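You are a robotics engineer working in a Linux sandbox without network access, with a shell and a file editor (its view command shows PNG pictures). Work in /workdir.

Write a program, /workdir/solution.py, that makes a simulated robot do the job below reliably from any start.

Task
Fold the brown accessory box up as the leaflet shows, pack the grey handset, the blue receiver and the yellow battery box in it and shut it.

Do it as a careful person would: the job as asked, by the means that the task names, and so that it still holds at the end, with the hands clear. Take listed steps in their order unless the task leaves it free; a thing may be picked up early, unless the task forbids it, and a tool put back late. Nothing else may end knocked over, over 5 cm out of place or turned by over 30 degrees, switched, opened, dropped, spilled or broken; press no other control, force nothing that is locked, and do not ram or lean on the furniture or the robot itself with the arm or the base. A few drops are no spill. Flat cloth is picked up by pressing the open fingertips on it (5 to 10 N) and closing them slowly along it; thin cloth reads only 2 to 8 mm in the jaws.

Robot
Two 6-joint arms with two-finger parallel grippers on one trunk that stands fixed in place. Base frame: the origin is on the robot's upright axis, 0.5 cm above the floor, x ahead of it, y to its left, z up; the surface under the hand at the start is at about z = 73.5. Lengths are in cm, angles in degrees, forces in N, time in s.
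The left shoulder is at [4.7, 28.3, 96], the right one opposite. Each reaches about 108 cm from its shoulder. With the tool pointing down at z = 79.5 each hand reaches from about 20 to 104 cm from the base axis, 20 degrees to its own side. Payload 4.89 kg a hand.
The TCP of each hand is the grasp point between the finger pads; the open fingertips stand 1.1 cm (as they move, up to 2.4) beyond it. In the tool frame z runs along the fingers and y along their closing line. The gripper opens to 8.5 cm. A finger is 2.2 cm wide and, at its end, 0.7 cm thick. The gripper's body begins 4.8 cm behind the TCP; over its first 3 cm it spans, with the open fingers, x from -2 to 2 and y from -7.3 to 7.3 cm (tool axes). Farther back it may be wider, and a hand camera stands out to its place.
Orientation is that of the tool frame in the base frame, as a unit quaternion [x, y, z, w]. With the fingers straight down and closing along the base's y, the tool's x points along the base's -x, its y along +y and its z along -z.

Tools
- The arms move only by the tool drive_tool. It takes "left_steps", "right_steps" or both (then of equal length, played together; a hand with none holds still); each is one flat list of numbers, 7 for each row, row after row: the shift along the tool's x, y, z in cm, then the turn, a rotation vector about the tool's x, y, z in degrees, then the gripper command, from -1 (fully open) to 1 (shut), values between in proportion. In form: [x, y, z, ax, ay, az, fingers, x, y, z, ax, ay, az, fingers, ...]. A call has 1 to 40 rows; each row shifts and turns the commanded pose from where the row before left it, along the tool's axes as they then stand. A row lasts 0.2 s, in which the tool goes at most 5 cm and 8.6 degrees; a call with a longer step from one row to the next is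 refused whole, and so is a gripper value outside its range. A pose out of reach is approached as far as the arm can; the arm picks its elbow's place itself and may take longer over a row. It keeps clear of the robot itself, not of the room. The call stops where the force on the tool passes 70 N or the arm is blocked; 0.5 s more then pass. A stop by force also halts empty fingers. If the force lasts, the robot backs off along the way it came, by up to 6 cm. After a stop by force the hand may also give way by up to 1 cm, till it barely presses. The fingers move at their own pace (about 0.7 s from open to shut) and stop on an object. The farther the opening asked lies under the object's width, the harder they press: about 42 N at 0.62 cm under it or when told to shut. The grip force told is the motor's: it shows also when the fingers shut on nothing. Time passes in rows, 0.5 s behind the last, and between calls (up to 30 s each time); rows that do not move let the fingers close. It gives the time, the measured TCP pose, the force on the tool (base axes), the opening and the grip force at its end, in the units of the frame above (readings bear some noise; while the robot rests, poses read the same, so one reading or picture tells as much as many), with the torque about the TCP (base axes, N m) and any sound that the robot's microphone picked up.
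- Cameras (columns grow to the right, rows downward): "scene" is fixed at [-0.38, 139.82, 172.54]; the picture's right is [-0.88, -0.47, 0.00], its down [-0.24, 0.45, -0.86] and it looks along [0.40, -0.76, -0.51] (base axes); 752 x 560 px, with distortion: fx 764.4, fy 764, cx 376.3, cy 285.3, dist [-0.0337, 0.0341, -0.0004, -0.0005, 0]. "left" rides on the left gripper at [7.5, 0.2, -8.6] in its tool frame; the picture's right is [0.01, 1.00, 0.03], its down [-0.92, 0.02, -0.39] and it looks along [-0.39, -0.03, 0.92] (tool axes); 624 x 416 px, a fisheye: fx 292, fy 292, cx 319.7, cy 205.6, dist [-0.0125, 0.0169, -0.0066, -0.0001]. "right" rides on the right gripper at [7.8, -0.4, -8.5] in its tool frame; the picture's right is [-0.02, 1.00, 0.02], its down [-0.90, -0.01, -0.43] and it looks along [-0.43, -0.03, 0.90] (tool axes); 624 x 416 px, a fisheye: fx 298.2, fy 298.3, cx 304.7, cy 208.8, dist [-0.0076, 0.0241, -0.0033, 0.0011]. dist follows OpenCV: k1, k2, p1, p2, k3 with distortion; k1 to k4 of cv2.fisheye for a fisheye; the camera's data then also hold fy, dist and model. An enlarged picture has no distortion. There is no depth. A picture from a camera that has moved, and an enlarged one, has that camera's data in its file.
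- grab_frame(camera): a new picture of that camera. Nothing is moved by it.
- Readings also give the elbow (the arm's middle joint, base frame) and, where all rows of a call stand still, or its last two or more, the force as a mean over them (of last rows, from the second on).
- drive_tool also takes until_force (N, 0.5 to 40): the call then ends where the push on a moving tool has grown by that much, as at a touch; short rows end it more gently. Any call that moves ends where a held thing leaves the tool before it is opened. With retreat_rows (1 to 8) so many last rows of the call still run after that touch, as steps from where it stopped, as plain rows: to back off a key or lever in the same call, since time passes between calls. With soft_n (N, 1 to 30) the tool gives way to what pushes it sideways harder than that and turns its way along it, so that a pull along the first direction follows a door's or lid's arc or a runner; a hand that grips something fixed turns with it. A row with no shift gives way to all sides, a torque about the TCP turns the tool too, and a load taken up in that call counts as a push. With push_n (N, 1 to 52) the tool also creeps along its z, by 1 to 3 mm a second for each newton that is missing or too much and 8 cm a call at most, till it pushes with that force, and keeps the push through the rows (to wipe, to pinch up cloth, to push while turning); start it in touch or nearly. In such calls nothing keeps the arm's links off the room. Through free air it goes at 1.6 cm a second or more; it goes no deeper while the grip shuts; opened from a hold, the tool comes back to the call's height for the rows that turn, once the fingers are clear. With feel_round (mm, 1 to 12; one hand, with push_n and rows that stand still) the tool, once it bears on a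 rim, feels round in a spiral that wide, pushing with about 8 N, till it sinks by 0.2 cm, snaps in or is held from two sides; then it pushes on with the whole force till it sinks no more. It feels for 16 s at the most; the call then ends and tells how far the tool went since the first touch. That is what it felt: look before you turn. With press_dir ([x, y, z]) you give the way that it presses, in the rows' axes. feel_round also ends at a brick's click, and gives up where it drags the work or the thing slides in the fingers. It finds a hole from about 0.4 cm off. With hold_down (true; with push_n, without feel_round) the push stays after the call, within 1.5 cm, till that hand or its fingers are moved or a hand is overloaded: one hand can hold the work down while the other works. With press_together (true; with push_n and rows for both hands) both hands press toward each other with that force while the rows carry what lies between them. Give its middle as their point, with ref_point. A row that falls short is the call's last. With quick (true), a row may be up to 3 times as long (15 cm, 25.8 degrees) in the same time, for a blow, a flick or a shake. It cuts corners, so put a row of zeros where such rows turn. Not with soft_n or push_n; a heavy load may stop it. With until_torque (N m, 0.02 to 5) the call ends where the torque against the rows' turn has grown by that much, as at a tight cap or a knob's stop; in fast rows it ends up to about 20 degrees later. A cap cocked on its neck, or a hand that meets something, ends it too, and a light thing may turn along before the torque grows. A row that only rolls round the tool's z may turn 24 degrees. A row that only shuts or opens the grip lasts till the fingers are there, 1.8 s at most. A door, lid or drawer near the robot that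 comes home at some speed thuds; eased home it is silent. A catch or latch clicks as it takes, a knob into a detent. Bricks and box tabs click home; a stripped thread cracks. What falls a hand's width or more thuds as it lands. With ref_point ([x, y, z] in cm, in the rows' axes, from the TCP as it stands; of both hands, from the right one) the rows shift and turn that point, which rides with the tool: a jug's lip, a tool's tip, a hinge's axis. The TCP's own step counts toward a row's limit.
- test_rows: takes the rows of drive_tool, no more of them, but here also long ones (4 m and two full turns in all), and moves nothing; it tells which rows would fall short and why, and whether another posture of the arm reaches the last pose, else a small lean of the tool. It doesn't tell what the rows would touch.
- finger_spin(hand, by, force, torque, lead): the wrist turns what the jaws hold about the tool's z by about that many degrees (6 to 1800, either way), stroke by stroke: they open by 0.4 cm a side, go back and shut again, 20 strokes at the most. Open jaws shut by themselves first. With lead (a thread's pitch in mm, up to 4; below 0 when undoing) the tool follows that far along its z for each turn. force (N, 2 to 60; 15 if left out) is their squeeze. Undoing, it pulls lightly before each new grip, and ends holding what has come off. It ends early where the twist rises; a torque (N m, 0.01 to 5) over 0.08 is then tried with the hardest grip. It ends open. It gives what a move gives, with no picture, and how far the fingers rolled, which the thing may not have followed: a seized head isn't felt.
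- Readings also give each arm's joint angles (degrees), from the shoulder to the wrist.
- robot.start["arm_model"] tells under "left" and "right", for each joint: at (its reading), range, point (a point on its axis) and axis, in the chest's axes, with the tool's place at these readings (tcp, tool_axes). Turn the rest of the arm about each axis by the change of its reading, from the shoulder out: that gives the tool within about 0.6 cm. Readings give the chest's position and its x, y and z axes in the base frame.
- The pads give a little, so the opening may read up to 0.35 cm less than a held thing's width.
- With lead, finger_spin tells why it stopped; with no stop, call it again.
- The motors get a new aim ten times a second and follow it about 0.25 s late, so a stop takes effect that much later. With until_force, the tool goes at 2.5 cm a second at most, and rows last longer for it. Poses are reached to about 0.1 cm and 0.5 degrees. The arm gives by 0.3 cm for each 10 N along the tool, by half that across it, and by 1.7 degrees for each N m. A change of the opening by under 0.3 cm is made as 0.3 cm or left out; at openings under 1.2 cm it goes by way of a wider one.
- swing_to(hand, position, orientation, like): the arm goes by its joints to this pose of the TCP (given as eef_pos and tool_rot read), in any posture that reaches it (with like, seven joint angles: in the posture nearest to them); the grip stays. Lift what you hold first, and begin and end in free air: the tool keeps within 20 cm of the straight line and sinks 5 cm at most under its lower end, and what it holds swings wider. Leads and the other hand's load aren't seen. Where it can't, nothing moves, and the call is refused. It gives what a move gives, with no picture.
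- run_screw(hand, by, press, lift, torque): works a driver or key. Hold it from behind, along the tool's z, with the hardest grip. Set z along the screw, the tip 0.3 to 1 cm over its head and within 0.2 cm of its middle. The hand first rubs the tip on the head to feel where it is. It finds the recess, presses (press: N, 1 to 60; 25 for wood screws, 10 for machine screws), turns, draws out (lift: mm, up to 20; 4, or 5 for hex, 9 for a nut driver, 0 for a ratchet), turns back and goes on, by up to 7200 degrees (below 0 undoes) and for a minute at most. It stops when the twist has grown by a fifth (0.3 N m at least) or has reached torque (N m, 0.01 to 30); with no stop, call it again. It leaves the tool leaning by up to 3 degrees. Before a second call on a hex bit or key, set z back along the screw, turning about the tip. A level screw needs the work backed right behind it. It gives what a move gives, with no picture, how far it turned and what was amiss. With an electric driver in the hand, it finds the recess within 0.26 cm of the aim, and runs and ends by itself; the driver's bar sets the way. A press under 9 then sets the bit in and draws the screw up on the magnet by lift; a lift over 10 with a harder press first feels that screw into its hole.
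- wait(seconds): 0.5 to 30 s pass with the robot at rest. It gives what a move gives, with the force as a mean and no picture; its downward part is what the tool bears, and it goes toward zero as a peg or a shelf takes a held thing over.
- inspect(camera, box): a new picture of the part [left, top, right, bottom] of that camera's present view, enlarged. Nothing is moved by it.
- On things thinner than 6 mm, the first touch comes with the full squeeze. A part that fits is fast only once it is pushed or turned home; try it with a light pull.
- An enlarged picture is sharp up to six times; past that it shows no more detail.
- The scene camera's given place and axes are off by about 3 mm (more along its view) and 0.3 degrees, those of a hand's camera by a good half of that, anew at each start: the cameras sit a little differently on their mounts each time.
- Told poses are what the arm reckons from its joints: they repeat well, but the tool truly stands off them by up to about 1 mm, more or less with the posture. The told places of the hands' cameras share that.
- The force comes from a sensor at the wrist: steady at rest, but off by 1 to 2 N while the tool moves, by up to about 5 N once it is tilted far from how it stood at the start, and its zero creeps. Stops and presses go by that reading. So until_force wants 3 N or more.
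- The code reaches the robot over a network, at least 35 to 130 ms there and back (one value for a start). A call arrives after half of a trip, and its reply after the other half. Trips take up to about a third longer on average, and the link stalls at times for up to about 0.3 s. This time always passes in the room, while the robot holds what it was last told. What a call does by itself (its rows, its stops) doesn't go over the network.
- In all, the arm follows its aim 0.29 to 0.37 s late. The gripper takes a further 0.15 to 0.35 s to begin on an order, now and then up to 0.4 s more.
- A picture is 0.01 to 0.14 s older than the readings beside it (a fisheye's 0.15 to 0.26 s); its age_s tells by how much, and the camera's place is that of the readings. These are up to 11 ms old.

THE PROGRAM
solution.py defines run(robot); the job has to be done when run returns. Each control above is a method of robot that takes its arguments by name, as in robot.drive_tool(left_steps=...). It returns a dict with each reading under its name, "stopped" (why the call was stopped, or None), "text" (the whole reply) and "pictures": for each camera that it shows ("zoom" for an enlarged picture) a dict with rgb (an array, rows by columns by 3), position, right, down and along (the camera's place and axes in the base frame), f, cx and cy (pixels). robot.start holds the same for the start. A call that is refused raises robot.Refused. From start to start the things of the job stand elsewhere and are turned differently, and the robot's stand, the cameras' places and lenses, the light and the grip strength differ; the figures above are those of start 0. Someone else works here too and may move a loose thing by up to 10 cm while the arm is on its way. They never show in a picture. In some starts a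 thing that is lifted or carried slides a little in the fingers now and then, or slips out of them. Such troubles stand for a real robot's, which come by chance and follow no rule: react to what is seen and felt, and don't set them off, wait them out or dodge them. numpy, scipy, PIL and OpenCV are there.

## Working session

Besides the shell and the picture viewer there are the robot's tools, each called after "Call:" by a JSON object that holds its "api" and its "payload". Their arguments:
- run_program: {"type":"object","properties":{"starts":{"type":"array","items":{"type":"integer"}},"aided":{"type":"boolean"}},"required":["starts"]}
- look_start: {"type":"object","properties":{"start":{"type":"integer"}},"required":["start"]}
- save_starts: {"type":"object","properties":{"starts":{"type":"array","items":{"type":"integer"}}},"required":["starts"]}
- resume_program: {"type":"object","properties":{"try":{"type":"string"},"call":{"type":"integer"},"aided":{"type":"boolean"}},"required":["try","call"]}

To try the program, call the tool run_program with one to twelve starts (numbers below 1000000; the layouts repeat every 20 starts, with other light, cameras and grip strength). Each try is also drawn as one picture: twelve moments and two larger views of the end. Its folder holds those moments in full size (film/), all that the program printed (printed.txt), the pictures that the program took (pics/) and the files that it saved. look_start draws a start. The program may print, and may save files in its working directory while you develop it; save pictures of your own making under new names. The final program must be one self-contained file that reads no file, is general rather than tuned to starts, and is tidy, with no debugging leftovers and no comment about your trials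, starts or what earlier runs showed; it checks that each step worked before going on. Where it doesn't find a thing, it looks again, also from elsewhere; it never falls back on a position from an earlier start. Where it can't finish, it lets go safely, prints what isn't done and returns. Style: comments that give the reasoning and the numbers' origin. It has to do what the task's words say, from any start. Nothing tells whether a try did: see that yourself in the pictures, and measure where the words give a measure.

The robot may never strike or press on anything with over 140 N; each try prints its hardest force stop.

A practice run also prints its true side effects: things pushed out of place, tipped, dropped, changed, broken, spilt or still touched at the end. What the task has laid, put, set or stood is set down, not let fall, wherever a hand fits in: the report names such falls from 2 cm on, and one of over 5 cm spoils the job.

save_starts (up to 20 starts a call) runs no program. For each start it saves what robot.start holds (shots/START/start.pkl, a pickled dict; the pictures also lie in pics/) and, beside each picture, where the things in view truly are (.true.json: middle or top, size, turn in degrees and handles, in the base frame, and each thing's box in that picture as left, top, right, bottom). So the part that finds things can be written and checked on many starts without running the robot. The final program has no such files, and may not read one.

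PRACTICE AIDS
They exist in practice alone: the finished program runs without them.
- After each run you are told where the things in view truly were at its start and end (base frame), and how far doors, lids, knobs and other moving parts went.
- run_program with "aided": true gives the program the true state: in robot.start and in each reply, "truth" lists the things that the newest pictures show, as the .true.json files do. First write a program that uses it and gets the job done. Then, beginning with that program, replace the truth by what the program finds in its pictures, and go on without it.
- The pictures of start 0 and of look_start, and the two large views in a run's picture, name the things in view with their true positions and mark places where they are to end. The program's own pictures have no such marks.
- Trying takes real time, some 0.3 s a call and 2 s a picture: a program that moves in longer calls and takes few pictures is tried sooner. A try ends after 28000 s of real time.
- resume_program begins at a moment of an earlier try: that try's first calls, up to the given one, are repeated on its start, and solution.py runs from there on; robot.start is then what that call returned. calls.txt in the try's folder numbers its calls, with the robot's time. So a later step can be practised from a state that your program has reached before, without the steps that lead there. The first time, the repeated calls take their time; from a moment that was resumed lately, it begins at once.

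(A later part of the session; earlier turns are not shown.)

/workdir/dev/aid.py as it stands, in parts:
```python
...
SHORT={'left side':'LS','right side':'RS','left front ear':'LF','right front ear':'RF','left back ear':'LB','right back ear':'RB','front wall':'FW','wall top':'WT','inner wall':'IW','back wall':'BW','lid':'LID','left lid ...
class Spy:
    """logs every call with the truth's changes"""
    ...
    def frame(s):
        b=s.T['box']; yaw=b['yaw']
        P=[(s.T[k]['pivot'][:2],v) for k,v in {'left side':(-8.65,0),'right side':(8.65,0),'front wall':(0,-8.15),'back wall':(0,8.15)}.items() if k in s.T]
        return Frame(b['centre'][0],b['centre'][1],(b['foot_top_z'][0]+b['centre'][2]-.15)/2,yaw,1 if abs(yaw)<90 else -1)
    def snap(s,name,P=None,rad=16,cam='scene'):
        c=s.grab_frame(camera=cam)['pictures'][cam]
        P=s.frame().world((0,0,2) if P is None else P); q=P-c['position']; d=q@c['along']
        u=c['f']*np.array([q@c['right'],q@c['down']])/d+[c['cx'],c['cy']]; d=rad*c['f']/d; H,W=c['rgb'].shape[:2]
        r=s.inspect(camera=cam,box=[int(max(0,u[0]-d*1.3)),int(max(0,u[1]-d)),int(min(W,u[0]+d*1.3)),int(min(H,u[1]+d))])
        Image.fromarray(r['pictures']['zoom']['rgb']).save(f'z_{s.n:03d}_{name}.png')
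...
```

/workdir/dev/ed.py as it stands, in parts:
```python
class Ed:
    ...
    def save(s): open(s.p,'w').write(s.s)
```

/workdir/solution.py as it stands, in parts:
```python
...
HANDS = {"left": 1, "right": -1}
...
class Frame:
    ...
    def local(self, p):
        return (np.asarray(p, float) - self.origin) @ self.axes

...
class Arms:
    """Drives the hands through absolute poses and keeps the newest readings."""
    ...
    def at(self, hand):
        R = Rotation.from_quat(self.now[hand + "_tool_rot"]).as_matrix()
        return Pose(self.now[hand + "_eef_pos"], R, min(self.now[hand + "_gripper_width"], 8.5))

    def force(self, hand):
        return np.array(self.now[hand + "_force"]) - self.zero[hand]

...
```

```bash
cd /workdir && cat dev/core2.py; ls runs/049_start67/pics | grep png | tr '\n' ' '; cat dev/m8.py dev/m4.py dev/mk.sh dev/final.sh
```

```text
# ---------------------------------------------------------------------------------------------
# Shapes. Each is a list of slabs: (points round the slab's mid-plane, its thickness as a vector).
def outline(*corners, pitch=0.5):
    corners = np.array([(x, y, 0) for x, y in corners], float)
    return np.vstack([np.linspace(a, b, max(int(norm(b - a) / pitch), 1), endpoint=False)
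                      for a, b in zip(corners, np.roll(corners, -1, 0))])


def both_halves(*corners):
    return outline(*corners, *[(-x, y) for x, y in reversed(corners)])


def cut_panels():
    """{name: (the panel it hangs on, direction away from the hinge, hinge's distance, outline)}"""
    top, inner = LID_Y + TOP, LID_Y + TOP + INNER
    panels = {
        "front": ("floor", -Y, END_Y, both_halves((8.78, -END_Y), (8.78, -LID_Y))),
        "top": ("front", -Y, LID_Y, both_halves((8.4, -LID_Y), (8.4, -top))),
        "inner": ("top", -Y, top, both_halves((8.35, -top), (8.08, -inner), (6.6, -inner), (6.3, -inner - CARD),
                                              (3.2, -inner - CARD), (2.9, -inner))),
        "back": ("floor", Y, END_Y, both_halves((SIDE_X, END_Y), (SIDE_X, LID_Y))),
        "lid": ("back", Y, LID_Y, both_halves((WING_X, LID_Y), (WING_X, FLAP_Y))),
        "flap": ("lid", Y, FLAP_Y, both_halves((7.75, FLAP_Y), (6.55, FLAP_Y + FLAP)))}
    for side, s in SIDES.items():
        flip, rim = vec(s, 1, 1), SIDE_X + WALL
        panels[side + " side"] = ("floor", s * X, SIDE_X, flip * outline(
            (SIDE_X, -EAR_Y), (rim, -EAR_Y), (rim, EAR_Y), (SIDE_X, EAR_Y)))
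        panels[side + " wing"] = ("lid", s * X, WING_X, flip * outline(
            (WING_X, 12.85), (9, 13.1), (9.9, 13.85), (10.8, 15.1), (11.5, 16.55), (11.5, 25.5), (WING_X, 26.8)))
        for end, e, tip in (("front", -1, 13.08), ("back", 1, 12.68)):
            panels[f"{side} {end} ear"] = (side + " side", e * Y, EAR_Y, vec(s, e, 1) * outline(
                (8.95, EAR_Y), (12.55, EAR_Y), (12.55, tip - 1.9), (11.5, tip), (8.95, tip)))
    return panels


SIDES = {"near": -1, "far": 1}
FLOOR = both_halves((SIDE_X, -END_Y), (SIDE_X, END_Y))
PANELS = cut_panels()


def box_shape(frame, folds):
    """The blank with its creases bent by folds ({panel: degrees}; flat where not given). The front
    wall's three creases spring back alike, so one angle stands for them all."""
    folds = {**folds, **dict.fromkeys(("top", "inner"), folds.get("front", 0))}
    placed = {"floor": (np.eye(3), Z * CARD / 2, FLOOR)}
    for name, (parent, out, distance, points) in PANELS.items():
        R, shift, _ = placed[parent]
        S = R @ rot(np.cross(out, Z), folds.get(name, 0))
        placed[name] = (S, shift + (R - S) @ out * distance, points)
    return [(frame.world(points @ R.T + shift), frame.axes @ R[:, 2] * CARD) for R, shift, points in placed.values()]


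# The ways that an item can stand: which of its measures then run across, along and up.
FLAT, ON_SIDE, ON_END = (0, 1, 2), (2, 1, 0), (0, 2, 1)


class Item(Frame):
    """An item's frame: at its middle, y along it, z out of the face that is uppermost."""

    def __init__(self, name, stance, x, y, z, yaw, pitch=0, roll=0):
        super().__init__(x, y, z, yaw)
        self.name, self.stance, self.tilt = name, stance, (pitch, roll)
        self.axes = self.axes @ rot(X, pitch) @ rot(Y, roll)
        width, length, self.height = np.take(ITEMS[name], stance)
        self.too_tall = self.height > WALL - CARD
        self.outline = self.world(both_halves((width / 2, -length / 2), (width / 2, length / 2)))
        self.shape = [(self.outline, self.axes[:, 2] * self.height)]
        # The grip's span, and the way that the fingers' sides face. The short battery box is taken
        # by its ends, so that the jaws close the same way for all three items in the box.
        self.span, self.along = (length, -X) if length < 6 and not self.too_tall else (width, Y)

    def moved(self, x, y, yaw):
        return Item(self.name, self.stance, x, y, self.origin[2], yaw, *self.tilt)

    def levelled(self, z):
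        return Item(self.name, self.stance, *self.origin[:2], z, self.yaw)

    def grip(self, way, pitch, roll=0, play=0):
        """The hand round the item, its camera that way along it, leaning along and across it. The
        fingertips stay 0.45 cm above its foot; one that stands tall is taken by its top 1.2 cm."""
        low = self.height - 1.2 if self.too_tall else 0.45 + 1.1 * abs(sind(pitch)) + (self.span / 2 + 1.7) * abs(sind(roll))
        along = rot(self.along, roll) @ leaning(way * self.along, pitch)
        return self.pose(Z * (low - self.height / 2), along, way * self.along, self.span).opened(self.span + play)


def resting(name, stance, x, y, z, yaw=0, roll=0):
    """The item on a surface at height z, turned so that the jaws close square to the yaw."""
    item = Item(name, stance, 0, 0, 0, 0, 0, roll)
    return Item(name, stance, x, y, z - np.vstack(faces(item.shape))[:, 2].min(), yaw + 90 * item.along[1], 0, roll)


# ---------------------------------------------------------------------------------------------
# Seeing. Colours are taken as tints, (log red/green, log blue/green), which brightness and shade
# leave alone. A camera's cast shifts them all alike, so the paints' tints are given from the card's.
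# Glare bleaches the blue and the yellow; theirs are taken from the pale end.
TINTS = {"card": (0, 0), "table": (-0.42, 0.14), "handset": (-0.19, 0.23),
         "receiver": (-0.48, 0.62), "battery box": (-0.07, -0.44)}
CELL = 0.5
GRID = np.stack(np.meshgrid(np.arange(30, 115, CELL), np.arange(-80, 80, CELL), [0], indexing="ij"), -1)[:, :, 0]


def cells(points):
    """Column and row of points on the plan of the table."""
    return ((points - GRID[0, 0]) / CELL)[..., 1::-1]


def sample(image, at, outside=np.nan):
    return ndimage.map_coordinates(image, [np.atleast_1d(at[..., 1]), np.atleast_1d(at[..., 0])],
                                   output=float, order=1, cval=outside)


def filled(size, polygons):
    image = np.zeros(size[:2], np.uint8)
    for polygon in polygons:
        cv2.fillPoly(image, [np.rint(polygon * 16).astype(np.int32)], 1, shift=4)
    return image


def footprint(shape):
    return filled(GRID.shape, [cells(points) for points, _ in shape]) > 0


def distance_to(mask):
    return ndimage.distance_transform_edt(~mask) * CELL


class View:
    """A hand camera's picture, sorted into the paints."""

    def __init__(self, picture, hand, mount):
        self.picture = picture
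        self.remount(mount)
        self.colour = np.log(cv2.GaussianBlur(picture["rgb"].astype(np.float32), (0, 0), 0.9) + 4)
        self.tint = self.colour[..., ::2] - self.colour[..., 1:2]
        # The lens goes dark 64 degrees off its axis, and the hand's own fingers are in the way.
        rows, columns = np.indices(self.tint.shape[:2])
        self.hidden = np.hypot(columns - picture["cx"], rows - picture["cy"]) > picture["f"] * np.radians(64)
        pad, tip = hand.width / 2, tip_length(hand.width) + 0.2
        pads = [(1.3, y, z) for y in (pad - 0.2, pad + 1.5) for z in (tip, tip - 4.2)]
        links = [(2.1, pad, tip - 3.8), (2.1, pad + 3.4, tip - 3.8), (2.1, 7.3, -7), (2.1, 0, -7)]
        palm = [(2.2, y, z) for y in (0, 4) for z in (-4.4, -8)]
        for part, s in product((pads, links, palm), (-1, 1)):
            points = np.vstack([part * vec(1, s, 1), part * vec(-1, s, 1)]) @ hand.R.T + hand.p
            self.hidden |= filled(rows.shape, [cv2.convexHull(self.pixels(points).astype(np.float32))]) > 0

    def remount(self, mount):
        """Correct the camera's told place by a shift and a turn along its own axes."""
        told = np.column_stack([self.picture[key] for key in ("right", "down", "along")])
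        self.eye = self.picture["position"] + told @ mount[:3]
        self.axes = told @ Rotation.from_rotvec(mount[3:], degrees=True).as_matrix()

    def pixels(self, points):
        lens, q = self.picture, (points - self.eye) @ self.axes
        off = np.hypot(q[..., :1], q[..., 1:2]) + 1e-9
        angle = np.arctan2(off, q[..., 2:])
        bend = np.polyval([*lens["dist"][::-1], 1], np.minimum(angle, 1.3) ** 2)
        return q[..., :2] / off * angle * bend * (lens["f"], lens["fy"]) + (lens["cx"], lens["cy"])

    def palette(self, z):
        """The paints' tints in this camera, from the part of the table that the hands work on. The
        commonest green there is the table's, and the middle of all that is most like card is the card's."""
        at = self.pixels(GRID[50:110:2, 70:250:2].reshape(-1, 3) + Z * z)
        at = at[sample(self.hidden, at, 1) == 0]
        tints = np.column_stack([sample(self.tint[..., i], at) for i in (0, 1)])
        table = np.median(tints[tints[:, 0] <= np.median(tints[:, 0])], 0)
        for _ in range(5):
            table = np.median(tints[norm(tints - table, axis=1) < 0.1], 0)
        card = table - TINTS["table"]
        for _ in range(5):
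            palette = {paint: table if paint == "table" else card + own for paint, own in TINTS.items()}
            like_card = np.argmin([norm(tints - own, axis=1) for own in palette.values()], 0) == 0
            if like_card.sum() > 100:
                card = np.median(tints[like_card], 0)
        return palette

    def sort(self, palette):
        """Give each pixel its share (0 to 1, NaN where hidden) of each paint."""
        off = {paint: norm(self.tint - np.float32(own), axis=2) for paint, own in palette.items()}
        self.share = {}
        for paint in TINTS:
            rival = np.min([off[other] for other in TINTS if other != paint], 0)
            self.share[paint] = np.clip(0.5 + (rival - off[paint]) * 6, 0, 1)
        # Card shades into the table through grey, so grey counts only where it is broad. It is
        # then the other hand, the leaflet or an item, and tells nothing about the card behind.
        other = ndimage.binary_opening(np.maximum(self.share["table"], self.share["card"]) < 0.5, np.ones((4, 4)))
        self.share["card"] = np.clip(0.5 + (off["table"] - off["card"]) * 3, 0, 1)
        self.share["card"][ndimage.binary_dilation(other, iterations=2)] = np.nan
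        # White paper can be as little as 0.2 redder than the table.
        self.share["table"] *= np.clip(0.5 + (palette["table"][0] + 0.11 - self.tint[..., 0]) * 12, 0, 1)
        for share in self.share.values():
            share[self.hidden] = np.nan
        return self

    def plan(self, image, z):
        return sample(image, self.pixels(GRID + Z * z))


def plan_of(views, paint, z):
    """On the plan at height z: 1 where all views show the paint, -1 where none, 0 where unseen."""
    votes = np.array([view.plan(view.share[paint], z) * 2 - 1 for view in views])
    return (np.nansum(votes, 0) / np.maximum(np.isfinite(votes).sum(0), 1)).astype(np.float32)


def search(plan, shape_at, yaws, allowed=True):
    """Slide and turn a shape over the plan; it should be all paint, and a 1.5 cm rim round it none.
    Returns the best x, y, yaw and its score, which is 1 for a perfect match and 0 for a blank."""
    best = (0, 0, 0, -1)
    for yaw in yaws:
        polygons = [points[:, 1::-1] / CELL for points, _ in shape_at(yaw)]
        reach = int(np.abs(np.vstack(polygons)).max()) + 5
        body = filled((2 * reach + 1,) * 2, [polygon + reach for polygon in polygons]) > 0
        rim = ndimage.binary_dilation(body, iterations=4) & ~ndimage.binary_dilation(body)
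        score = cv2.filter2D(plan, -1, (body / body.sum() - rim / rim.sum()) / 2, borderType=cv2.BORDER_CONSTANT) * allowed
        if score.max() > best[3]:
            best = (*GRID.reshape(-1, 3)[score.argmax(), :2], yaw, score.max())
    return best


def faces(shape, parts=(-0.5, 0.5)):
    return [points + thickness * part for points, thickness in shape for part in parts]


def silhouette(view, shape):
    return filled(view.hidden.shape, [view.pixels(face) for face in faces(shape, (-0.5, 0, 0.5))])


def find_edges(view, paint, shape, window):
    """For the points on the shape's silhouette, where the paint ends within that many cm.
    Returns their indices, for each the edge as a line in the picture (scaled to read in cm), and
    how many points of the silhouette are in sight at all."""
    rings = [view.pixels(face) for face in faces(shape)]
    at, along = np.vstack(rings), np.vstack([np.roll(ring, -1, 0) - np.roll(ring, 1, 0) for ring in rings])
    normal = along[:, ::-1] * (1, -1) / (norm(along, axis=1, keepdims=True) + 1e-9)
    mask = silhouette(view, shape)
    normal *= np.where(sample(mask, at + 2 * normal) > 0.5, -1, 1)[:, None]
    scale = view.picture["f"] / norm(np.vstack(faces(shape)) - view.eye, axis=1)
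    half = np.maximum(window * scale, 3.5)
    steps = half[:, None] * np.linspace(-1, 1, 49)[1::2]
    probes = at[:, None] + normal[:, None] * steps[..., None]
    expected, seen = sample(mask, probes) > 0.5, sample(view.share[paint], probes)
    visible = ((expected == (steps < 0)) | (abs(steps) < 1.3)).all(1) & np.isfinite(seen).all(1)
    good = visible & (seen[:, 0] > 0.7) & (seen[:, -1] < 0.3)
    offset = (at * normal).sum(1) + (2 * seen.mean(1) - 1) * half
    return np.flatnonzero(good), (normal / scale[:, None])[good], (offset / scale)[good], visible.sum()


def fit(views, paint, shape_of, guess, spread, windows=(1.2, 0.7, 0.35)):
    """Adjust the numbers that shape_of takes till its silhouette lies on the paint's edges.
    Returns them, and what part of the silhouette in sight then lies within 0.3 cm of an edge."""
    guess, spread = np.array(guess, float), np.array(spread, float)
    change = np.zeros(len(guess))
    for window in windows:
        edges = [find_edges(view, paint, shape_of(guess + change * spread), window) for view in views]

        def misses(change):
            points = np.vstack(faces(shape_of(guess + change * spread)))
            return np.concatenate([(view.pixels(points[which]) * normal).sum(1) - offset
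                                   for view, (which, normal, offset, _) in zip(views, edges)])

        # Gauss-Newton with Cauchy weights. Neighbouring points err together, so each counts
        # as if it were off by 0.3 cm.
        miss = misses(change)
        slope = np.column_stack([(misses(change + 0.01 * d) - miss) / 0.01 for d in np.eye(len(guess))])
        start = miss - slope @ change
        for _ in range(5):
            weighted = slope.T / (1 + (3 * miss / window) ** 2) / 0.3 ** 2
            change = -np.linalg.solve(weighted @ slope + np.eye(len(guess)), weighted @ start)
            miss = start + slope @ change
    return guess + change * spread, (abs(miss) < 0.3).sum() / max(sum(edge[3] for edge in edges), 20)


def measure_fold(views, frame, folds, name):
    """The angle of one crease whose silhouette covers most card and least table. Where the panel
    stands in front of other card no angle is better than another, and the expected one is kept."""
    def mismatch(angle):
        shape = box_shape(frame, {**folds, name: angle})
        wrong = sum(np.nansum(1 - 2 * view.share["card"][silhouette(view, shape) > 0]) for view in views)
        return wrong + 2 * abs(angle - folds[name])

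    return min(range(-60 if name.endswith("ear") else 0, 121, 5), key=mismatch)


def behind(shape, views, paint):
    """The views, with no say on that paint where the shape may be hiding it."""
    for view in views:
        view.share[paint][(silhouette(view, shape) > 0) & (view.share[paint] < 0.7)] = np.nan
    return views


def search_item(views, like, allowed):
    """Where the plan shows an item that lies as high and as tilted as this one."""
    return search(plan_of(views, like.name, like.origin[2]), lambda yaw: like.moved(0, 0, yaw).shape,
                  like.yaw + np.arange(-90, 90, 10), allowed)


def fit_tumbled(views, name, z, allowed):
    """An item that may stand any way up, on the table, another item or the walls, or lean on them.
    Returns it and its match."""
    def placed(stance):
        likes = [resting(name, stance, 0, 0, z + height) for height in (0.15, 1.2, 2.5, 4.4)]
        *place, _, like = max(((*search_item(views, like, allowed), like) for like in likes), key=itemgetter(3))
        return like.moved(*place)

    def fitted(item, tilt):
        guess, spread = (*item.origin, item.yaw, *tilt), (1, 1, 1, 10, 15, 15) if tilt else (1, 1, 0.3, 10)
        found, match = fit(views, name, lambda p: Item(name, item.stance, *p).shape, guess, spread, (1.2, 1, 0.7, 0.35))
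        item = Item(name, item.stance, *found)
        overlap = sum(np.nansum(2 * view.share[name][silhouette(view, item.shape) > 0] - 1) for view in views)
        # Sides in the shade take on the table's green, which looks like a lean; so a lean must be clear.
        return overlap * (0.92 - norm(item.tilt) / 500 if tilt else 1), item, match

    starts = [placed(FLAT), placed(ON_SIDE)]
    starts += [resting(name, ON_END, *starts[0].origin[:2], z, starts[0].yaw + turn) for turn in range(0, 180, 45)]
    tilts = [(), *product((0, -30, 30), repeat=2)]
    _, item, match = max((fitted(*start) for start in product(starts, tilts)), key=itemgetter(0))
    # Nothing here is between 0.3 and 1.6 cm high, so a level item seen lower lies on the table or the card.
    if not any(item.tilt) and item.origin[2] - item.height / 2 < z + 1.3:
        item = item.levelled(z + (CARD + item.height) / 2)
    return item, match


def table_margin(views, z):
    """For each cell of the plan, how far it lies inside the table's near edge and its two ends.
    The floor is green too, so an edge is a long straight step in colour with the table's on one side."""
    plans = [(np.dstack([view.plan(view.colour[..., i], z) for i in range(3)]), view.plan(view.share["table"], z),
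              np.nan_to_num(view.plan(view.share["card"], z))) for view in views]

    def edge(inward, turns, offsets, stretch):
        steps = []
        for colour, table, card in plans:
            def moved(image, count):
                return np.roll(image, np.rint(-count * inward[:2]).astype(int), (0, 1))
            step = np.clip(norm(moved(colour, 1) - moved(colour, -1), axis=2) / 0.15, 0, 1)
            steps.append(step * np.minimum(moved(table, 3), moved(table, 8)) * (1 - moved(card, -2)))
        step = np.nansum(steps, 0) / np.maximum(np.isfinite(steps).sum(0), 1)
        normals = [rot(Z, turn) @ inward for turn in turns]
        score = np.array([sample(step, cells(offsets[:, None, None] * normal + stretch @ rot(Z, turn).T), 0).mean(1)
                          for turn, normal in zip(turns, normals)])
        i, j = np.unravel_index(score.argmax(), score.shape)
        return turns[i], offsets[j], GRID @ normals[i] - offsets[j], score.max()

    turn, near, margin, _ = edge(X, np.arange(-15, 15, 0.5), np.arange(34, 64, 0.25), np.arange(-50, 50)[:, None] * Y)
    for s in (-1, 1):
        *_, end, score = edge(s * Y, turn + vec(-1, 0, 1), np.arange(-76, -42, 0.25), (near + np.arange(2, 45))[:, None] * X)
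        if score > 0.5:
            margin = np.minimum(margin, end)
    return margin


class Table:
    """Where there is room: for each cell, the distance to the table's edge and to what stands on it."""

    def __init__(self, views, z, loose):
        self.margins = table_margin(views, z)
        # One view of the bare top is enough: the others may see the leaflet leaning over it.
        bare = np.any([view.plan(view.share["table"], z) > 0.5 for view in views], 0)
        taken = ~ndimage.binary_opening(bare, iterations=2) & (self.margins > 1.5) & (distance_to(footprint(loose)) > 1.2)
        self.clearances = distance_to(ndimage.binary_opening(taken, np.ones((4, 4))))

    def margin(self, points):
        return sample(self.margins, cells(points), -5)

    def clearance(self, points):
        return sample(self.clearances, cells(points), 50)
000_left.png 000_right.png 000_scene.png 003_left.png 004_right.png 008_left.png 009_right.png 013_left.png 014_right.png 017_left.png 018_right.png 028_left.png 042_left.png 046_left.png 047_right.png 058_left.png 059_right.png 062_left.png 063_right.png 094_left.png 095_right.png 099_left.png 100_right.png 116_left.png 117_right.png 133_left.png 134_right.png 138_left.png 139_right.png 175_left.png 176_right.png 179_left.png 180_right.png 219_left.png 220_right.png 224_left.png 225_right.png 263_left.png 264_right.png 268_left.png 269_right.png 306_left.png 307_right.png 310_left.png 311_right.png 348_left.png 349_right.png 353_left.png 354_right.png 360_left.png 361_right.png 364_left.png 365_right.png 392_left.png 393_right.png 396_left.png 397_right.png 411_left.png 412_right.png 417_right.png 425_right.png 431_right.png 436_right.png 444_right.png 450_right.png 455_left.png 463_left.png 469_left.png 472_left.png 473_right.png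 476_left.png 477_right.png 480_left.png 481_right.png 485_left.png 486_right.png 504_left.png 505_right.png 508_right.png 514_left.png 515_right.png 518_right.png 525_left.png 526_right.png 529_right.png 535_left.png 536_right.png 539_right.png 546_left.png 547_right.png 550_right.png 556_left.png 557_right.png def run(robot):
    job=DevJob(robot); spy=job.spy; job.z=74.8
    for h in HANDS: spy.grab_frame(camera=h)
    spy.grab_frame(camera='scene'); job.box=spy.frame(); job.z=job.box.origin[2]
    job.folds={**{k:90 for k in PANELS if k not in('back','lid','top','inner')},'flap':45}
    try:
        next(job.look_around()); job.shut(); job.err('END')
    except Exception as e: log('TROUBLE Error',job.spy.n,traceback.format_exc())
def run(robot):
    job=DevJob(robot)
    try: job.work(); job.arms.wait(10); job.err('END')
    except Exception as e: log('TROUBLE Error',job.spy.n,traceback.format_exc())
cd /workdir; cat dev/core?.py dev/aid.py $1 > solution.py; python3 -m py_compile solution.py; date
cd /workdir; (cat dev/head.txt dev/core?.py | grep -v '^ *log('; printf '\n\ndef run(robot):\n    Job(robot).work()\n') > solution.py; python3 -m py_compile solution.py; wc -l solution.py; date
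```

```bash
cd /workdir && sed -n 105,150p runs/049_start67/calls.txt | tr '\n' ';'; echo; ls runs/049_start67/film; cat dev/aid.py; rm -f /tmp/a.png; python3 -c "
from PIL import Image
d='runs/049_start67/pics/'
n=['219_left','220_right','224_left','225_right','263_left','264_right']
ims=[Image.open(d+x+'.png') for x in n]
W,H=ims[0].size
o=Image.new('RGB',(W*2,H*3))
for i,m in enumerate(ims): o.paste(m,((i%2)*W,(i//2)*H))
o.save('/tmp/a.png')
"
```

```text
105 181.0 s drive_tool;106 183.7 s drive_tool;107 184.8 s wait;108 184.9 s grab_frame;109 185.0 s grab_frame;110 189.0 s drive_tool;111 190.1 s wait;112 190.2 s grab_frame;113 190.3 s grab_frame;114 191.5 s drive_tool;115 193.2 s drive_tool;116 194.5 s drive_tool;117 195.8 s drive_tool;118 196.7 s drive_tool;119 198.6 s drive_tool;120 199.8 s drive_tool;121 202.3 s drive_tool;122 204.3 s drive_tool;123 206.1 s drive_tool;124 207.0 s drive_tool;125 207.9 s drive_tool;126 209.0 s drive_tool;127 209.9 s drive_tool;128 210.9 s drive_tool;129 212.6 s drive_tool;130 213.7 s drive_tool;131 215.2 s drive_tool;132 217.0 s drive_tool;133 218.3 s drive_tool;134 219.8 s drive_tool;135 220.6 s drive_tool;136 221.5 s drive_tool;137 222.6 s drive_tool;138 223.5 s drive_tool;139 224.4 s drive_tool;140 225.2 s drive_tool;141 226.3 s drive_tool;142 228.5 s drive_tool;143 233.3 s drive_tool;144 234.3 s wait;145 234.4 s grab_frame;146 234.6 s grab_frame;147 238.3 s drive_tool;148 239.4 s wait;149 239.5 s grab_frame;150 239.6 s grab_frame;
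00_0s.png
01_40s.png
02_65s.png
03_100s.png
04_149s.png
05_189s.png
06_261s.png
07_325s.png
08_448s.png
09_615s.png
10_689s.png
11_802s.png

# ======================= dev aids =======================
import json
from PIL import Image
np.set_printoptions(precision=2,suppress=True,linewidth=200)
def log(*a):
    with open('log.txt','a') as f: print(*a,file=f)
SHORT={'left side':'LS','right side':'RS','left front ear':'LF','right front ear':'RF','left back ear':'LB','right back ear':'RB','front wall':'FW','wall top':'WT','inner wall':'IW','back wall':'BW','lid':'LID','left lid wing':'LW','right lid wing':'RW','lid flap':'FL'}
class Spy:
    """logs every call with the truth's changes"""
    def __init__(s,robot):
        s.r=robot; s.start=robot.start; s.Refused=robot.Refused; s.T={}; s.n=0; s.shown={}; s.note('start',{},robot.start)
    def note(s,name,kw,r):
        import traceback
        for t in r.get('truth') or []: s.T[t['name'].replace('brown accessory box','').strip() or 'box']=t
        with open('truth.jsonl','a') as f: f.write(json.dumps(dict(n=s.n,name=name,r={k:v for k,v in r.items() if k not in('pictures','arm_model')}),default=str)+'\n')
        cur={v:f"{v}{s.T[k]['now']+0.01:.0f}" for k,v in SHORT.items() if k in s.T}
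        if 'box' in s.T: b=s.T['box']; cur['box']=f"box{b['centre']} y{b['yaw']:.0f} t{b['tilt']}"
        ch=' '.join(v for k,v in cur.items() if s.shown.get(k,k+'0')!=v and v!=k+'-0'); s.shown=cur
        who=[f.name for f in traceback.extract_stack() if f.name not in('note','call','go','move','wait','<lambda>')][-1]
        hs=[h for h in HANDS if h+'_steps' in kw] if name!='wait' else HANDS
        extra=r['text'].split('chest axes')[-1].split('\n',1)[1:] if 'chest axes' in r['text'] else []
        if name in('grab_frame','inspect') and not ch: return
        log(s.n,who if name=='drive_tool' else name,f"{r.get('t',0):.0f}s",*[f"{h[0]}F{r[h+'_force']} w{r[h+'_gripper_width']}".replace(', ',' ') for h in hs],ch,*[e[:250] for e in extra])
    def __getattr__(s,name):
        def call(**kw):
            r=getattr(s.r,name)(**kw); s.n+=1; s.note(name,kw,r); return r
        return call
    def frame(s):
        b=s.T['box']; yaw=b['yaw']
        P=[(s.T[k]['pivot'][:2],v) for k,v in {'left side':(-8.65,0),'right side':(8.65,0),'front wall':(0,-8.15),'back wall':(0,8.15)}.items() if k in s.T]
        return Frame(b['centre'][0],b['centre'][1],(b['foot_top_z'][0]+b['centre'][2]-.15)/2,yaw,1 if abs(yaw)<90 else -1)
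    def snap(s,name,P=None,rad=16,cam='scene'):
        c=s.grab_frame(camera=cam)['pictures'][cam]
        P=s.frame().world((0,0,2) if P is None else P); q=P-c['position']; d=q@c['along']
        u=c['f']*np.array([q@c['right'],q@c['down']])/d+[c['cx'],c['cy']]; d=rad*c['f']/d; H,W=c['rgb'].shape[:2]
        r=s.inspect(camera=cam,box=[int(max(0,u[0]-d*1.3)),int(max(0,u[1]-d)),int(min(W,u[0]+d*1.3)),int(min(H,u[1]+d))])
        Image.fromarray(r['pictures']['zoom']['rgb']).save(f'z_{s.n:03d}_{name}.png')
def dev(robot,f):
    spy=Spy(robot); job=Job(spy); job.box=spy.frame()
    for h in HANDS:
        if norm(job.arms.force(h))>15: job.arms.aim[h]+=job.arms.give(h,-job.arms.force(h))
    try: f(spy,job,job.arms)
    except Trouble as e: log('TROUBLE',e); spy.snap('trouble')
import pickle,traceback
FULL={'handset':'grey handset','receiver':'blue receiver','battery box':'yellow battery box'}
class DevJob(Job):
    def __init__(s,robot):
        s.spy=Spy(robot); s.looks=[]; super().__init__(s.spy)
    def look(s,hands=HANDS):
        V=super().look(hands); who=[f.name for f in traceback.extract_stack() if f.name not in('look','travel','hold','<lambda>')][-1]
        s.looks.append(dict(n=s.spy.n,who=who,hands=list(hands),now={k:v for k,v in s.arms.now.items() if k not in('pictures','truth')},T=dict(s.spy.T),folds=dict(s.folds),z=s.z,tints=dict(s.palettes),mounts=dict(s.mounts),
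            box=s.box and (*s.box.origin,s.box.yaw),items={k:(f.stance,*f.origin,f.yaw,*f.tilt) for k,f in s.items.items()}))
        pickle.dump(s.looks,open('looks.pkl','wb')); return V
    def err(s,tag):
        if 'box' in s.spy.T:
            t=s.spy.frame(); log(f'== {s.spy.n} {s.arms.now["t"]:.0f}s',tag,'at',t.origin[:2],t.yaw,'err',s.box.origin-t.origin,round(wrap(s.box.yaw-t.yaw),1),' '.join(f"{v}{s.spy.T[k]['now']:.0f}" for k,v in SHORT.items() if k in s.spy.T and abs(s.spy.T[k]['now'])>1))
        else: log(f'== {s.spy.n} {s.arms.now["t"]:.0f}s',tag,s.box.origin,round(s.box.yaw,1))
    def locate_box(s,*a,**k):
        r=super().locate_box(*a,**k); s.err('located'); return r
    def find_item(s,name):
        try: super().find_item(name)
        finally:
            t=s.spy.T.get(FULL[name]); i=s.items[name]
            if t: log(f'== {s.spy.n} FOUND',name,'true',s.box.local(t['centre']).round(1),'yaw',round(wrap(t['yaw']-s.box.yaw,180)),'tilt',t['tilt'],'err',(i.origin-t['centre']).round(1),round(wrap(i.yaw-t['yaw'],180)),np.round(i.tilt),i.stance)
    def draw_out(s,*a): log('== DRAW'); super().draw_out(*a)
```

View /tmp/a.png

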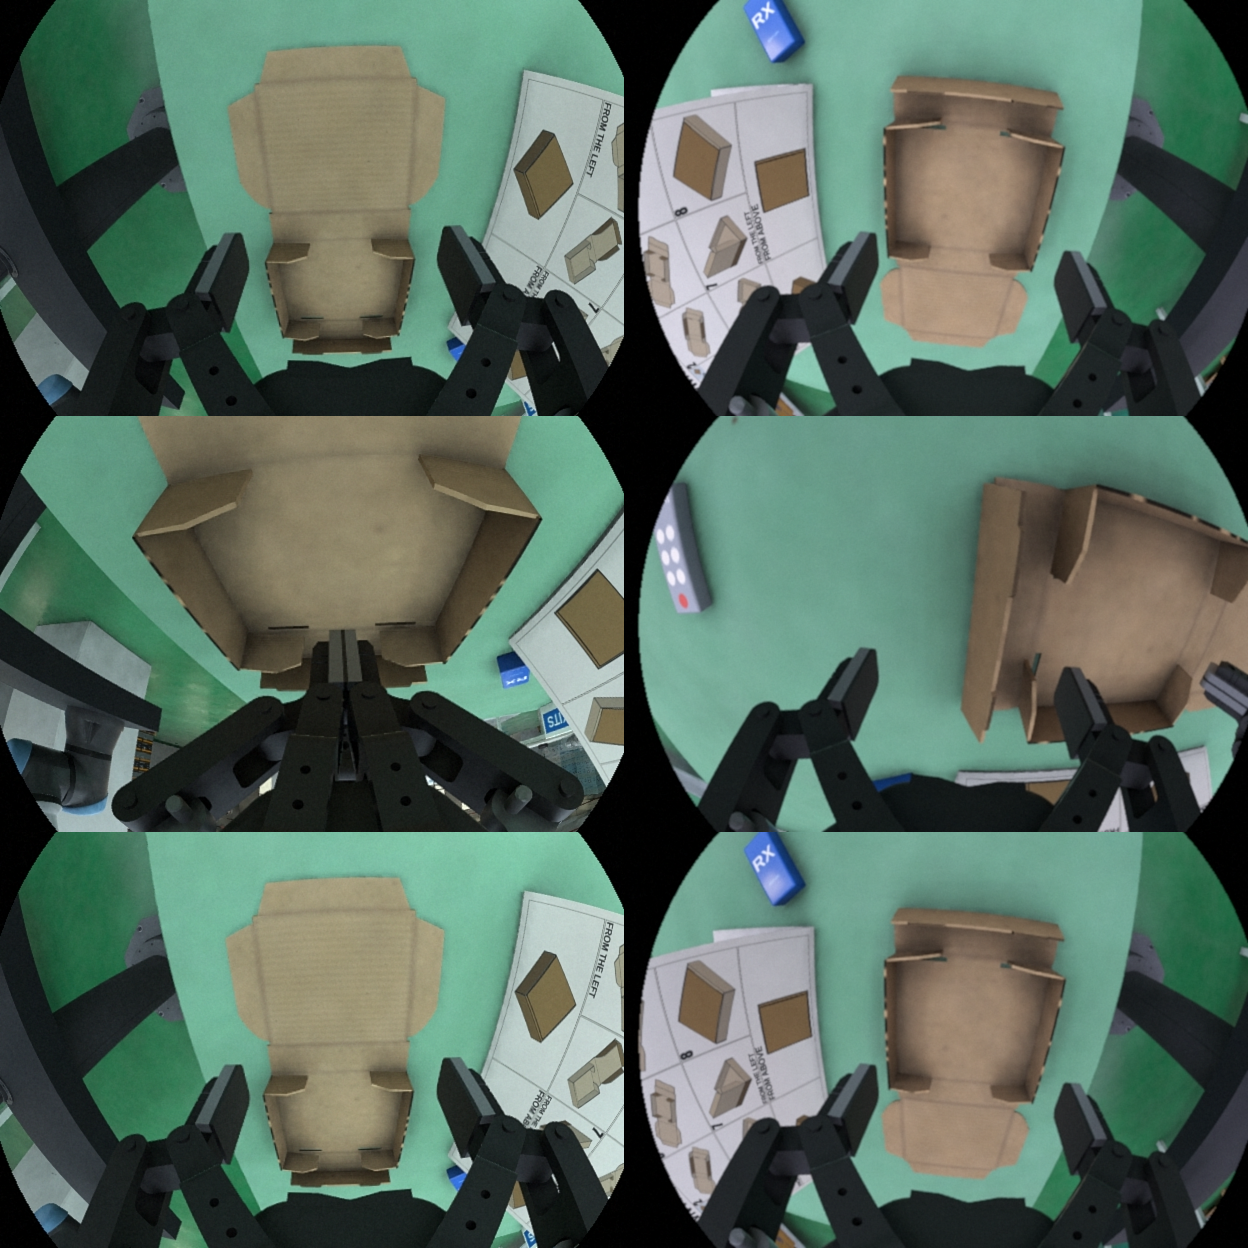

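```bash
cd /workdir && cp solution.py dev/final_049.py && cat > dev/m9.py <<'E'
def run(robot):
    spy=Spy(robot)
    for h in HANDS: spy.grab_frame(camera=h)
    spy.grab_frame(camera='scene'); box=spy.frame(); a=Arms(spy)
    print(' '.join(f"{v}{spy.T[k]['now']:.0f}" for k,v in SHORT.items() if k in spy.T), box.origin, box.yaw)
    for h in HANDS: print(h, box.local(a.at(h).tips), a.at(h).width, a.force(h), box.axes.T@a.at(h).R[:,2])
    spy.snap('s',(0,-9,3),12)
E
sh dev/mk.sh dev/m9.py
```

```text
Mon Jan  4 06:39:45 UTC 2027
```

Call:
{"api": "resume_program", "payload": {"try": "049_start67", "call": 123, "aided": true}}

```text
start 67: the program ran to its end; ended at 207 s after 5 calls; force stops 0; side effects: rk box is still touched; rk box inner is still touched; picture: runs/050_start67/film.png
truly, at the start (base frame, cm): brown accessory box middle [62.6, -20.8, 74.7], turned 14.0 degrees; grey handset middle [57.7, -43.0, 75.5], turned -86.0 degrees; brown accessory box inside top [62.5, -20.7, 74.9], turned 14.0 degrees; blue receiver middle [87.2, -25.8, 75.8], turned -148.0 degrees; yellow battery box middle [64.5, 13.3, 75.4], turned 109.0 degrees; brown accessory box lid flap middle [55.3, 7.4, 74.7], turned to 0.0 degrees (shut 90.0, open 0.0); brown accessory box lid middle [57.6, -1.5, 74.7], turned to 0.0 degrees (shut 90.0, open 0.0); brown accessory box right lid wing middle [67.0, 1.2, 74.7], turned to 0.0 degrees (shut 90.0, open 0.0); brown accessory box left lid wing middle [48.1, -3.7, 74.7], turned to 0.0 degrees (shut 90.0, open 0.0); brown accessory box left front ear middle [54.8, -33.6, 74.7], turned to -0.0 degrees (shut 90.0, open 0.0); brown accessory box back wall middle [60.0, -10.9, 74.7], turned to -0.0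 degrees (shut 90.0, open 0.0); brown accessory box left side middle [52.2, -23.5, 74.7], turned to 0.0 degrees (shut 90.0, open 0.0); brown accessory box right back ear middle [70.4, -8.3, 74.7], turned to 0.0 degrees (shut 90.0, open 0.0); brown accessory box left back ear middle [49.7, -13.7, 74.7], turned to 0.0 degrees (shut 90.0, open 0.0); brown accessory box wall top middle [65.7, -33.0, 74.7], turned to 0.0 degrees (shut 90.0, open 0.0); brown accessory box inner wall middle [66.3, -35.3, 74.7], turned to 0.0 degrees (shut 90.0, open 0.0)
truly, at the end (base frame, cm): brown accessory box middle [62.8, -3.0, 74.7], turned 0.0 degrees; grey handset middle [57.7, -43.0, 75.5], turned -86.0 degrees; brown accessory box inside top [62.8, -2.8, 74.9], turned 0.0 degrees; blue receiver middle [87.2, -25.8, 75.8], turned -148.0 degrees; yellow battery box middle [64.5, 36.5, 75.4], turned -180.0 degrees; brown accessory box inner wall middle [62.8, -14.6, 78.4], turned to 81.3 degrees (shut 90.0, open 0.0); brown accessory box left front ear middle [56.5, -11.0, 77.0], turned to 86.1 degrees (shut 90.0, open 0.0); brown accessory box wall top middle [62.9, -15.2, 76.4], turned to 13.3 degrees (shut 90.0, open 0.0); brown accessory box back wall middle [62.8, 7.3, 74.7], turned to 0.1 degrees (shut 90.0, open 0.0); brown accessory box front wall middle [62.8, -13.1, 75.5], turned to 21.3 degrees (shut 90.0, open 0.0); brown accessory box left back ear middle [56.3, 5.0, 77.0], turned to 86.9 degrees (shut 90.0, open 0.0); brown accessory box right back ear middle [69.3, 5.0, 77.0], turned to 85.5 degrees (shut 90.0, open 0.0); brown accessory box right side middle [71.7, -3.0, 76.8], turned to 84.1 degrees (shut 90.0, open 0.0); brown accessory box left side middle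 [54.0, -3.0, 76.8], turned to 84.3 degrees (shut 90.0, open 0.0); brown accessory box right front ear middle [69.2, -11.0, 77.0], turned to 85.4 degrees (shut 90.0, open 0.0); brown accessory box lid middle [62.8, 17.0, 74.7], turned to -0.1 degrees (shut 90.0, open 0.0)
truly, parts that move: brown accessory box lid flap turns from 90 (shut) to 0 (open) degrees: 0 at the start, 0 to 0 on the way, 0 at the end; brown accessory box lid turns from 90 (shut) to 0 (open) degrees: 0 at the start, -0.1 to 0 on the way, -0.1 at the end; brown accessory box right lid wing turns from 90 (shut) to 0 (open) degrees: 0 at the start, 0 to 0 on the way, 0 at the end; brown accessory box left lid wing turns from 90 (shut) to 0 (open) degrees: 0 at the start, 0 to 0 on the way, 0 at the end; brown accessory box left front ear turns from 90 (shut) to 0 (open) degrees: -0 at the start, -64 to 150 on the way, 86.1 at the end; brown accessory box back wall turns from 90 (shut) to 0 (open) degrees: -0 at the start, -0 to 0.1 on the way, 0.1 at the end; brown accessory box left side turns from 90 (shut) to 0 (open) degrees: 0 at the start, 0 to 156.1 on the way, 84.3 at the end; brown accessory box right back ear turns from 90 (shut) to 0 (open) degrees: 0 at the start, -68.6 to 148.9 on the way, 85.5 at the end
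LS84 RS84 LF86 RF85 LB87 RB86 FW21 WT13 IW81 BW0 LID-0 [62.8  -3.   74.58] 0.0
left [0.07 2.48 0.83] 0.0 [-0.4  5.9 37. ] [ 0.02 -0.51 -0.86]
right [ -4.42 -10.75   5.22] 4.44 [ 1.3 -6.9  5. ] [ 0.   0.8 -0.6]
```

```bash
cd /workdir && ls runs | tr '\n' ' '; for d in runs/04[4-8]*; do [ -f $d/log.txt ] && grep -q roll_front $d/log.txt && echo $d; done | head -30
```

```text
002_start4 003_start4 004_start4 005_start4 006_start4 007_start4 008_start0 009_start0 010_start0 011_start0 012_start0 013_start0 014_start0 015_start0 016_start0 017_start0 018_start0 019_start0 020_start0 021_start0 022_start0 023_start0 024_start0 025_start0 026_start0 027_start0 028_start0 029_start0 031_start10 031_start20 031_start9 032_start16 032_start23 032_start6 032_start9 033_start1 033_start11 033_start14 033_start16 033_start17 033_start7 033_start8 033_start9 034_start7 035_start14 036_start11 036_start12 036_start13 036_start14 036_start15 036_start18 036_start19 036_start2 036_start3 036_start5 036_start8 036_start9 037_start15 038_start21 038_start22 038_start24 038_start27 038_start30 038_start36 039_start30 039_start40 039_start41 039_start42 039_start43 039_start44 039_start45 039_start46 039_start47 039_start48 039_start49 039_start50 040_start20 040_start22 040_start27 040_start34 040_start38 040_start39 041_start20 041_start21 041_start22 041_start34 041_start36 041_start38 042_start21 042_start22 042_start27 042_start34 042_start36 042_start38 043_start51 043_start52 043_start53 043_start54 043_start55 043_start56 043_start57 043_start58 043_start59 043_start60 043_start61 043_start62 048_start59 049_start63 049_start64 049_start65 049_start66 049_start67 049_start68 049_start69 049_start70 049_start71 049_start72 049_start73 049_start74 050_start67 
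```

```bash
cd /workdir; for d in runs/036* runs/038* runs/04[0-2]*; do [ -f $d/log.txt ] && grep -q roll_front $d/log.txt && echo $d; done | wc -l; grep -n -B12 -A22 -m1 "roll_front" runs/042_start21/log.txt | cut -c1-200
```

```text
31
121--- done the ears
122-118 hover 201s lF[0.2 -1.0 -0.3] w8.53 rF[0.4 -0.2 -0.6] w0.0 
123-119 wait 202s lF[0.5 -0.9 0.0] w8.53 rF[0.4 -0.1 -1.0] w0.0 
124-  confirm [0.01 0.06 0.  ] -0.14 0.85
125-122 travel 204s lF[-0.1 -0.2 0.4] w8.53 rF[-0.3 0.1 -0.3] w0.0 
126-123 press 206s rF[1.0 6.9 32.4] w0.0 
127-124 press 207s lF[1.2 -0.4 2.5] w8.53 
128-125 peel 208s lF[-0.1 12.1 1.2] w8.55 LB86 box[66.6, 5.6, 74.8] y179 t0
129-126 peel 209s lF[1.3 18.6 1.3] w8.55 box[66.6, 5.5, 74.8] y179 t0
130-127 peel 211s lF[1.9 14.2 6.0] w8.55 WT15 IW25 box[66.7, 5.3, 74.8] y179 t0
131-   down [-0.03  0.01 -0.13] slip [-0.   -0.34  0.  ] F [ 2.1 14.3  6.2]
132-128 peel 213s lF[1.2 5.2 12.1] w8.55 WT7 IW73
133:129 roll_front 216s lF[1.6 -0.8 0.1] w0.0 FW0 WT2 IW34
134-130 roll_front 218s lF[1.6 -0.5 0.7] w0.0 
135-131 roll_front 220s lF[1.0 1.5 0.3] w4.44 FW48 WT12 IW65 box[66.7, 5.2, 74.8] y179 t0
136-132 roll_front 221s lF[2.5 1.4 2.0] w4.44 FW63 IW64
137-133 roll_front 222s lF[3.5 2.3 3.3] w4.52 RF86 FW72 WT11 IW66
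138-134 roll_front 223s lF[2.0 0.6 3.8] w4.48 RF87 FW76 WT13 IW78
139-135 roll_front 224s lF[2.3 0.2 3.5] w4.44 FW80 IW94
140-136 roll_front 226s lF[-1.2 -4.2 4.8] w3.77 LS85 RS85 LF89 RF89 FW84 WT12 IW111
141-137 roll_front 228s lF[1.2 -7.3 1.7] w2.65 LS89 RS89 FW89 IW132 box[66.7, 5.3, 74.8] y179 t0
142-138 roll_front 229s lF[2.1 -13.6 1.1] w1.81 LS90 RS90 LF90 RF90 FW91 WT18 IW137 box[66.7, 5.4, 74.8] y179 t0
143-139 roll_front 231s lF[-0.2 -15.1 6.1] w1.48 WT31 IW133 box[66.7, 5.5, 74.8] y179 t0
144-140 wait 232s lF[-0.5 -12.4 5.8] w1.27 rF[-0.2 -0.2 32.4] w0.0 WT40 IW129
145-141 wait 233s lF[1.2 -9.8 1.3] w1.08 rF[-0.4 -0.2 33.2] w0.0 WT50 IW125
146-142 wait 234s lF[0.5 -6.5 0.8] w0.97 rF[-0.8 -0.4 32.9] w0.0 LS91 RS91 WT55 IW123
147-143 wait 235s lF[0.9 -6.5 0.0] w0.92 rF[-0.9 -0.3 33.0] w0.0 WT58 IW121
148-144 hover 238s rF[0.0 0.8 -1.2] w0.0 WT59 IW120 box[66.7, 5.8, 74.8] y179 t0
149-145 travel 240s rF[0.7 0.0 -0.6] w0.0 
150-146 roll_front 242s lF[0.3 -0.5 4.4] w0.92 rF[-1.7 -1.1 10.7] w0.0 WT60
151-147 roll_front 243s lF[-0.8 -0.3 8.9] w0.92 rF[1.1 -1.3 17.5] w0.0 IW119
152-148 roll_front 244s lF[-0.6 0.6 7.2] w0.92 rF[-0.3 -2.1 24.2] w0.0 FW90 WT74 IW106
153-149 roll_front 245s lF[-0.8 0.3 8.7] w0.97 rF[-0.1 -3.1 31.5] w0.0 WT84 IW97 heard: click, click
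154-150 roll_front 246s lF[-1.1 3.3 8.4] w0.97 rF[1.6 -4.2 38.5] w0.0 WT95 IW86
155-151 roll_front 247s rF[0.8 0.3 -0.7] w0.0 FW89 LID0 box[66.8, 5.8, 74.8] y179 t0
```

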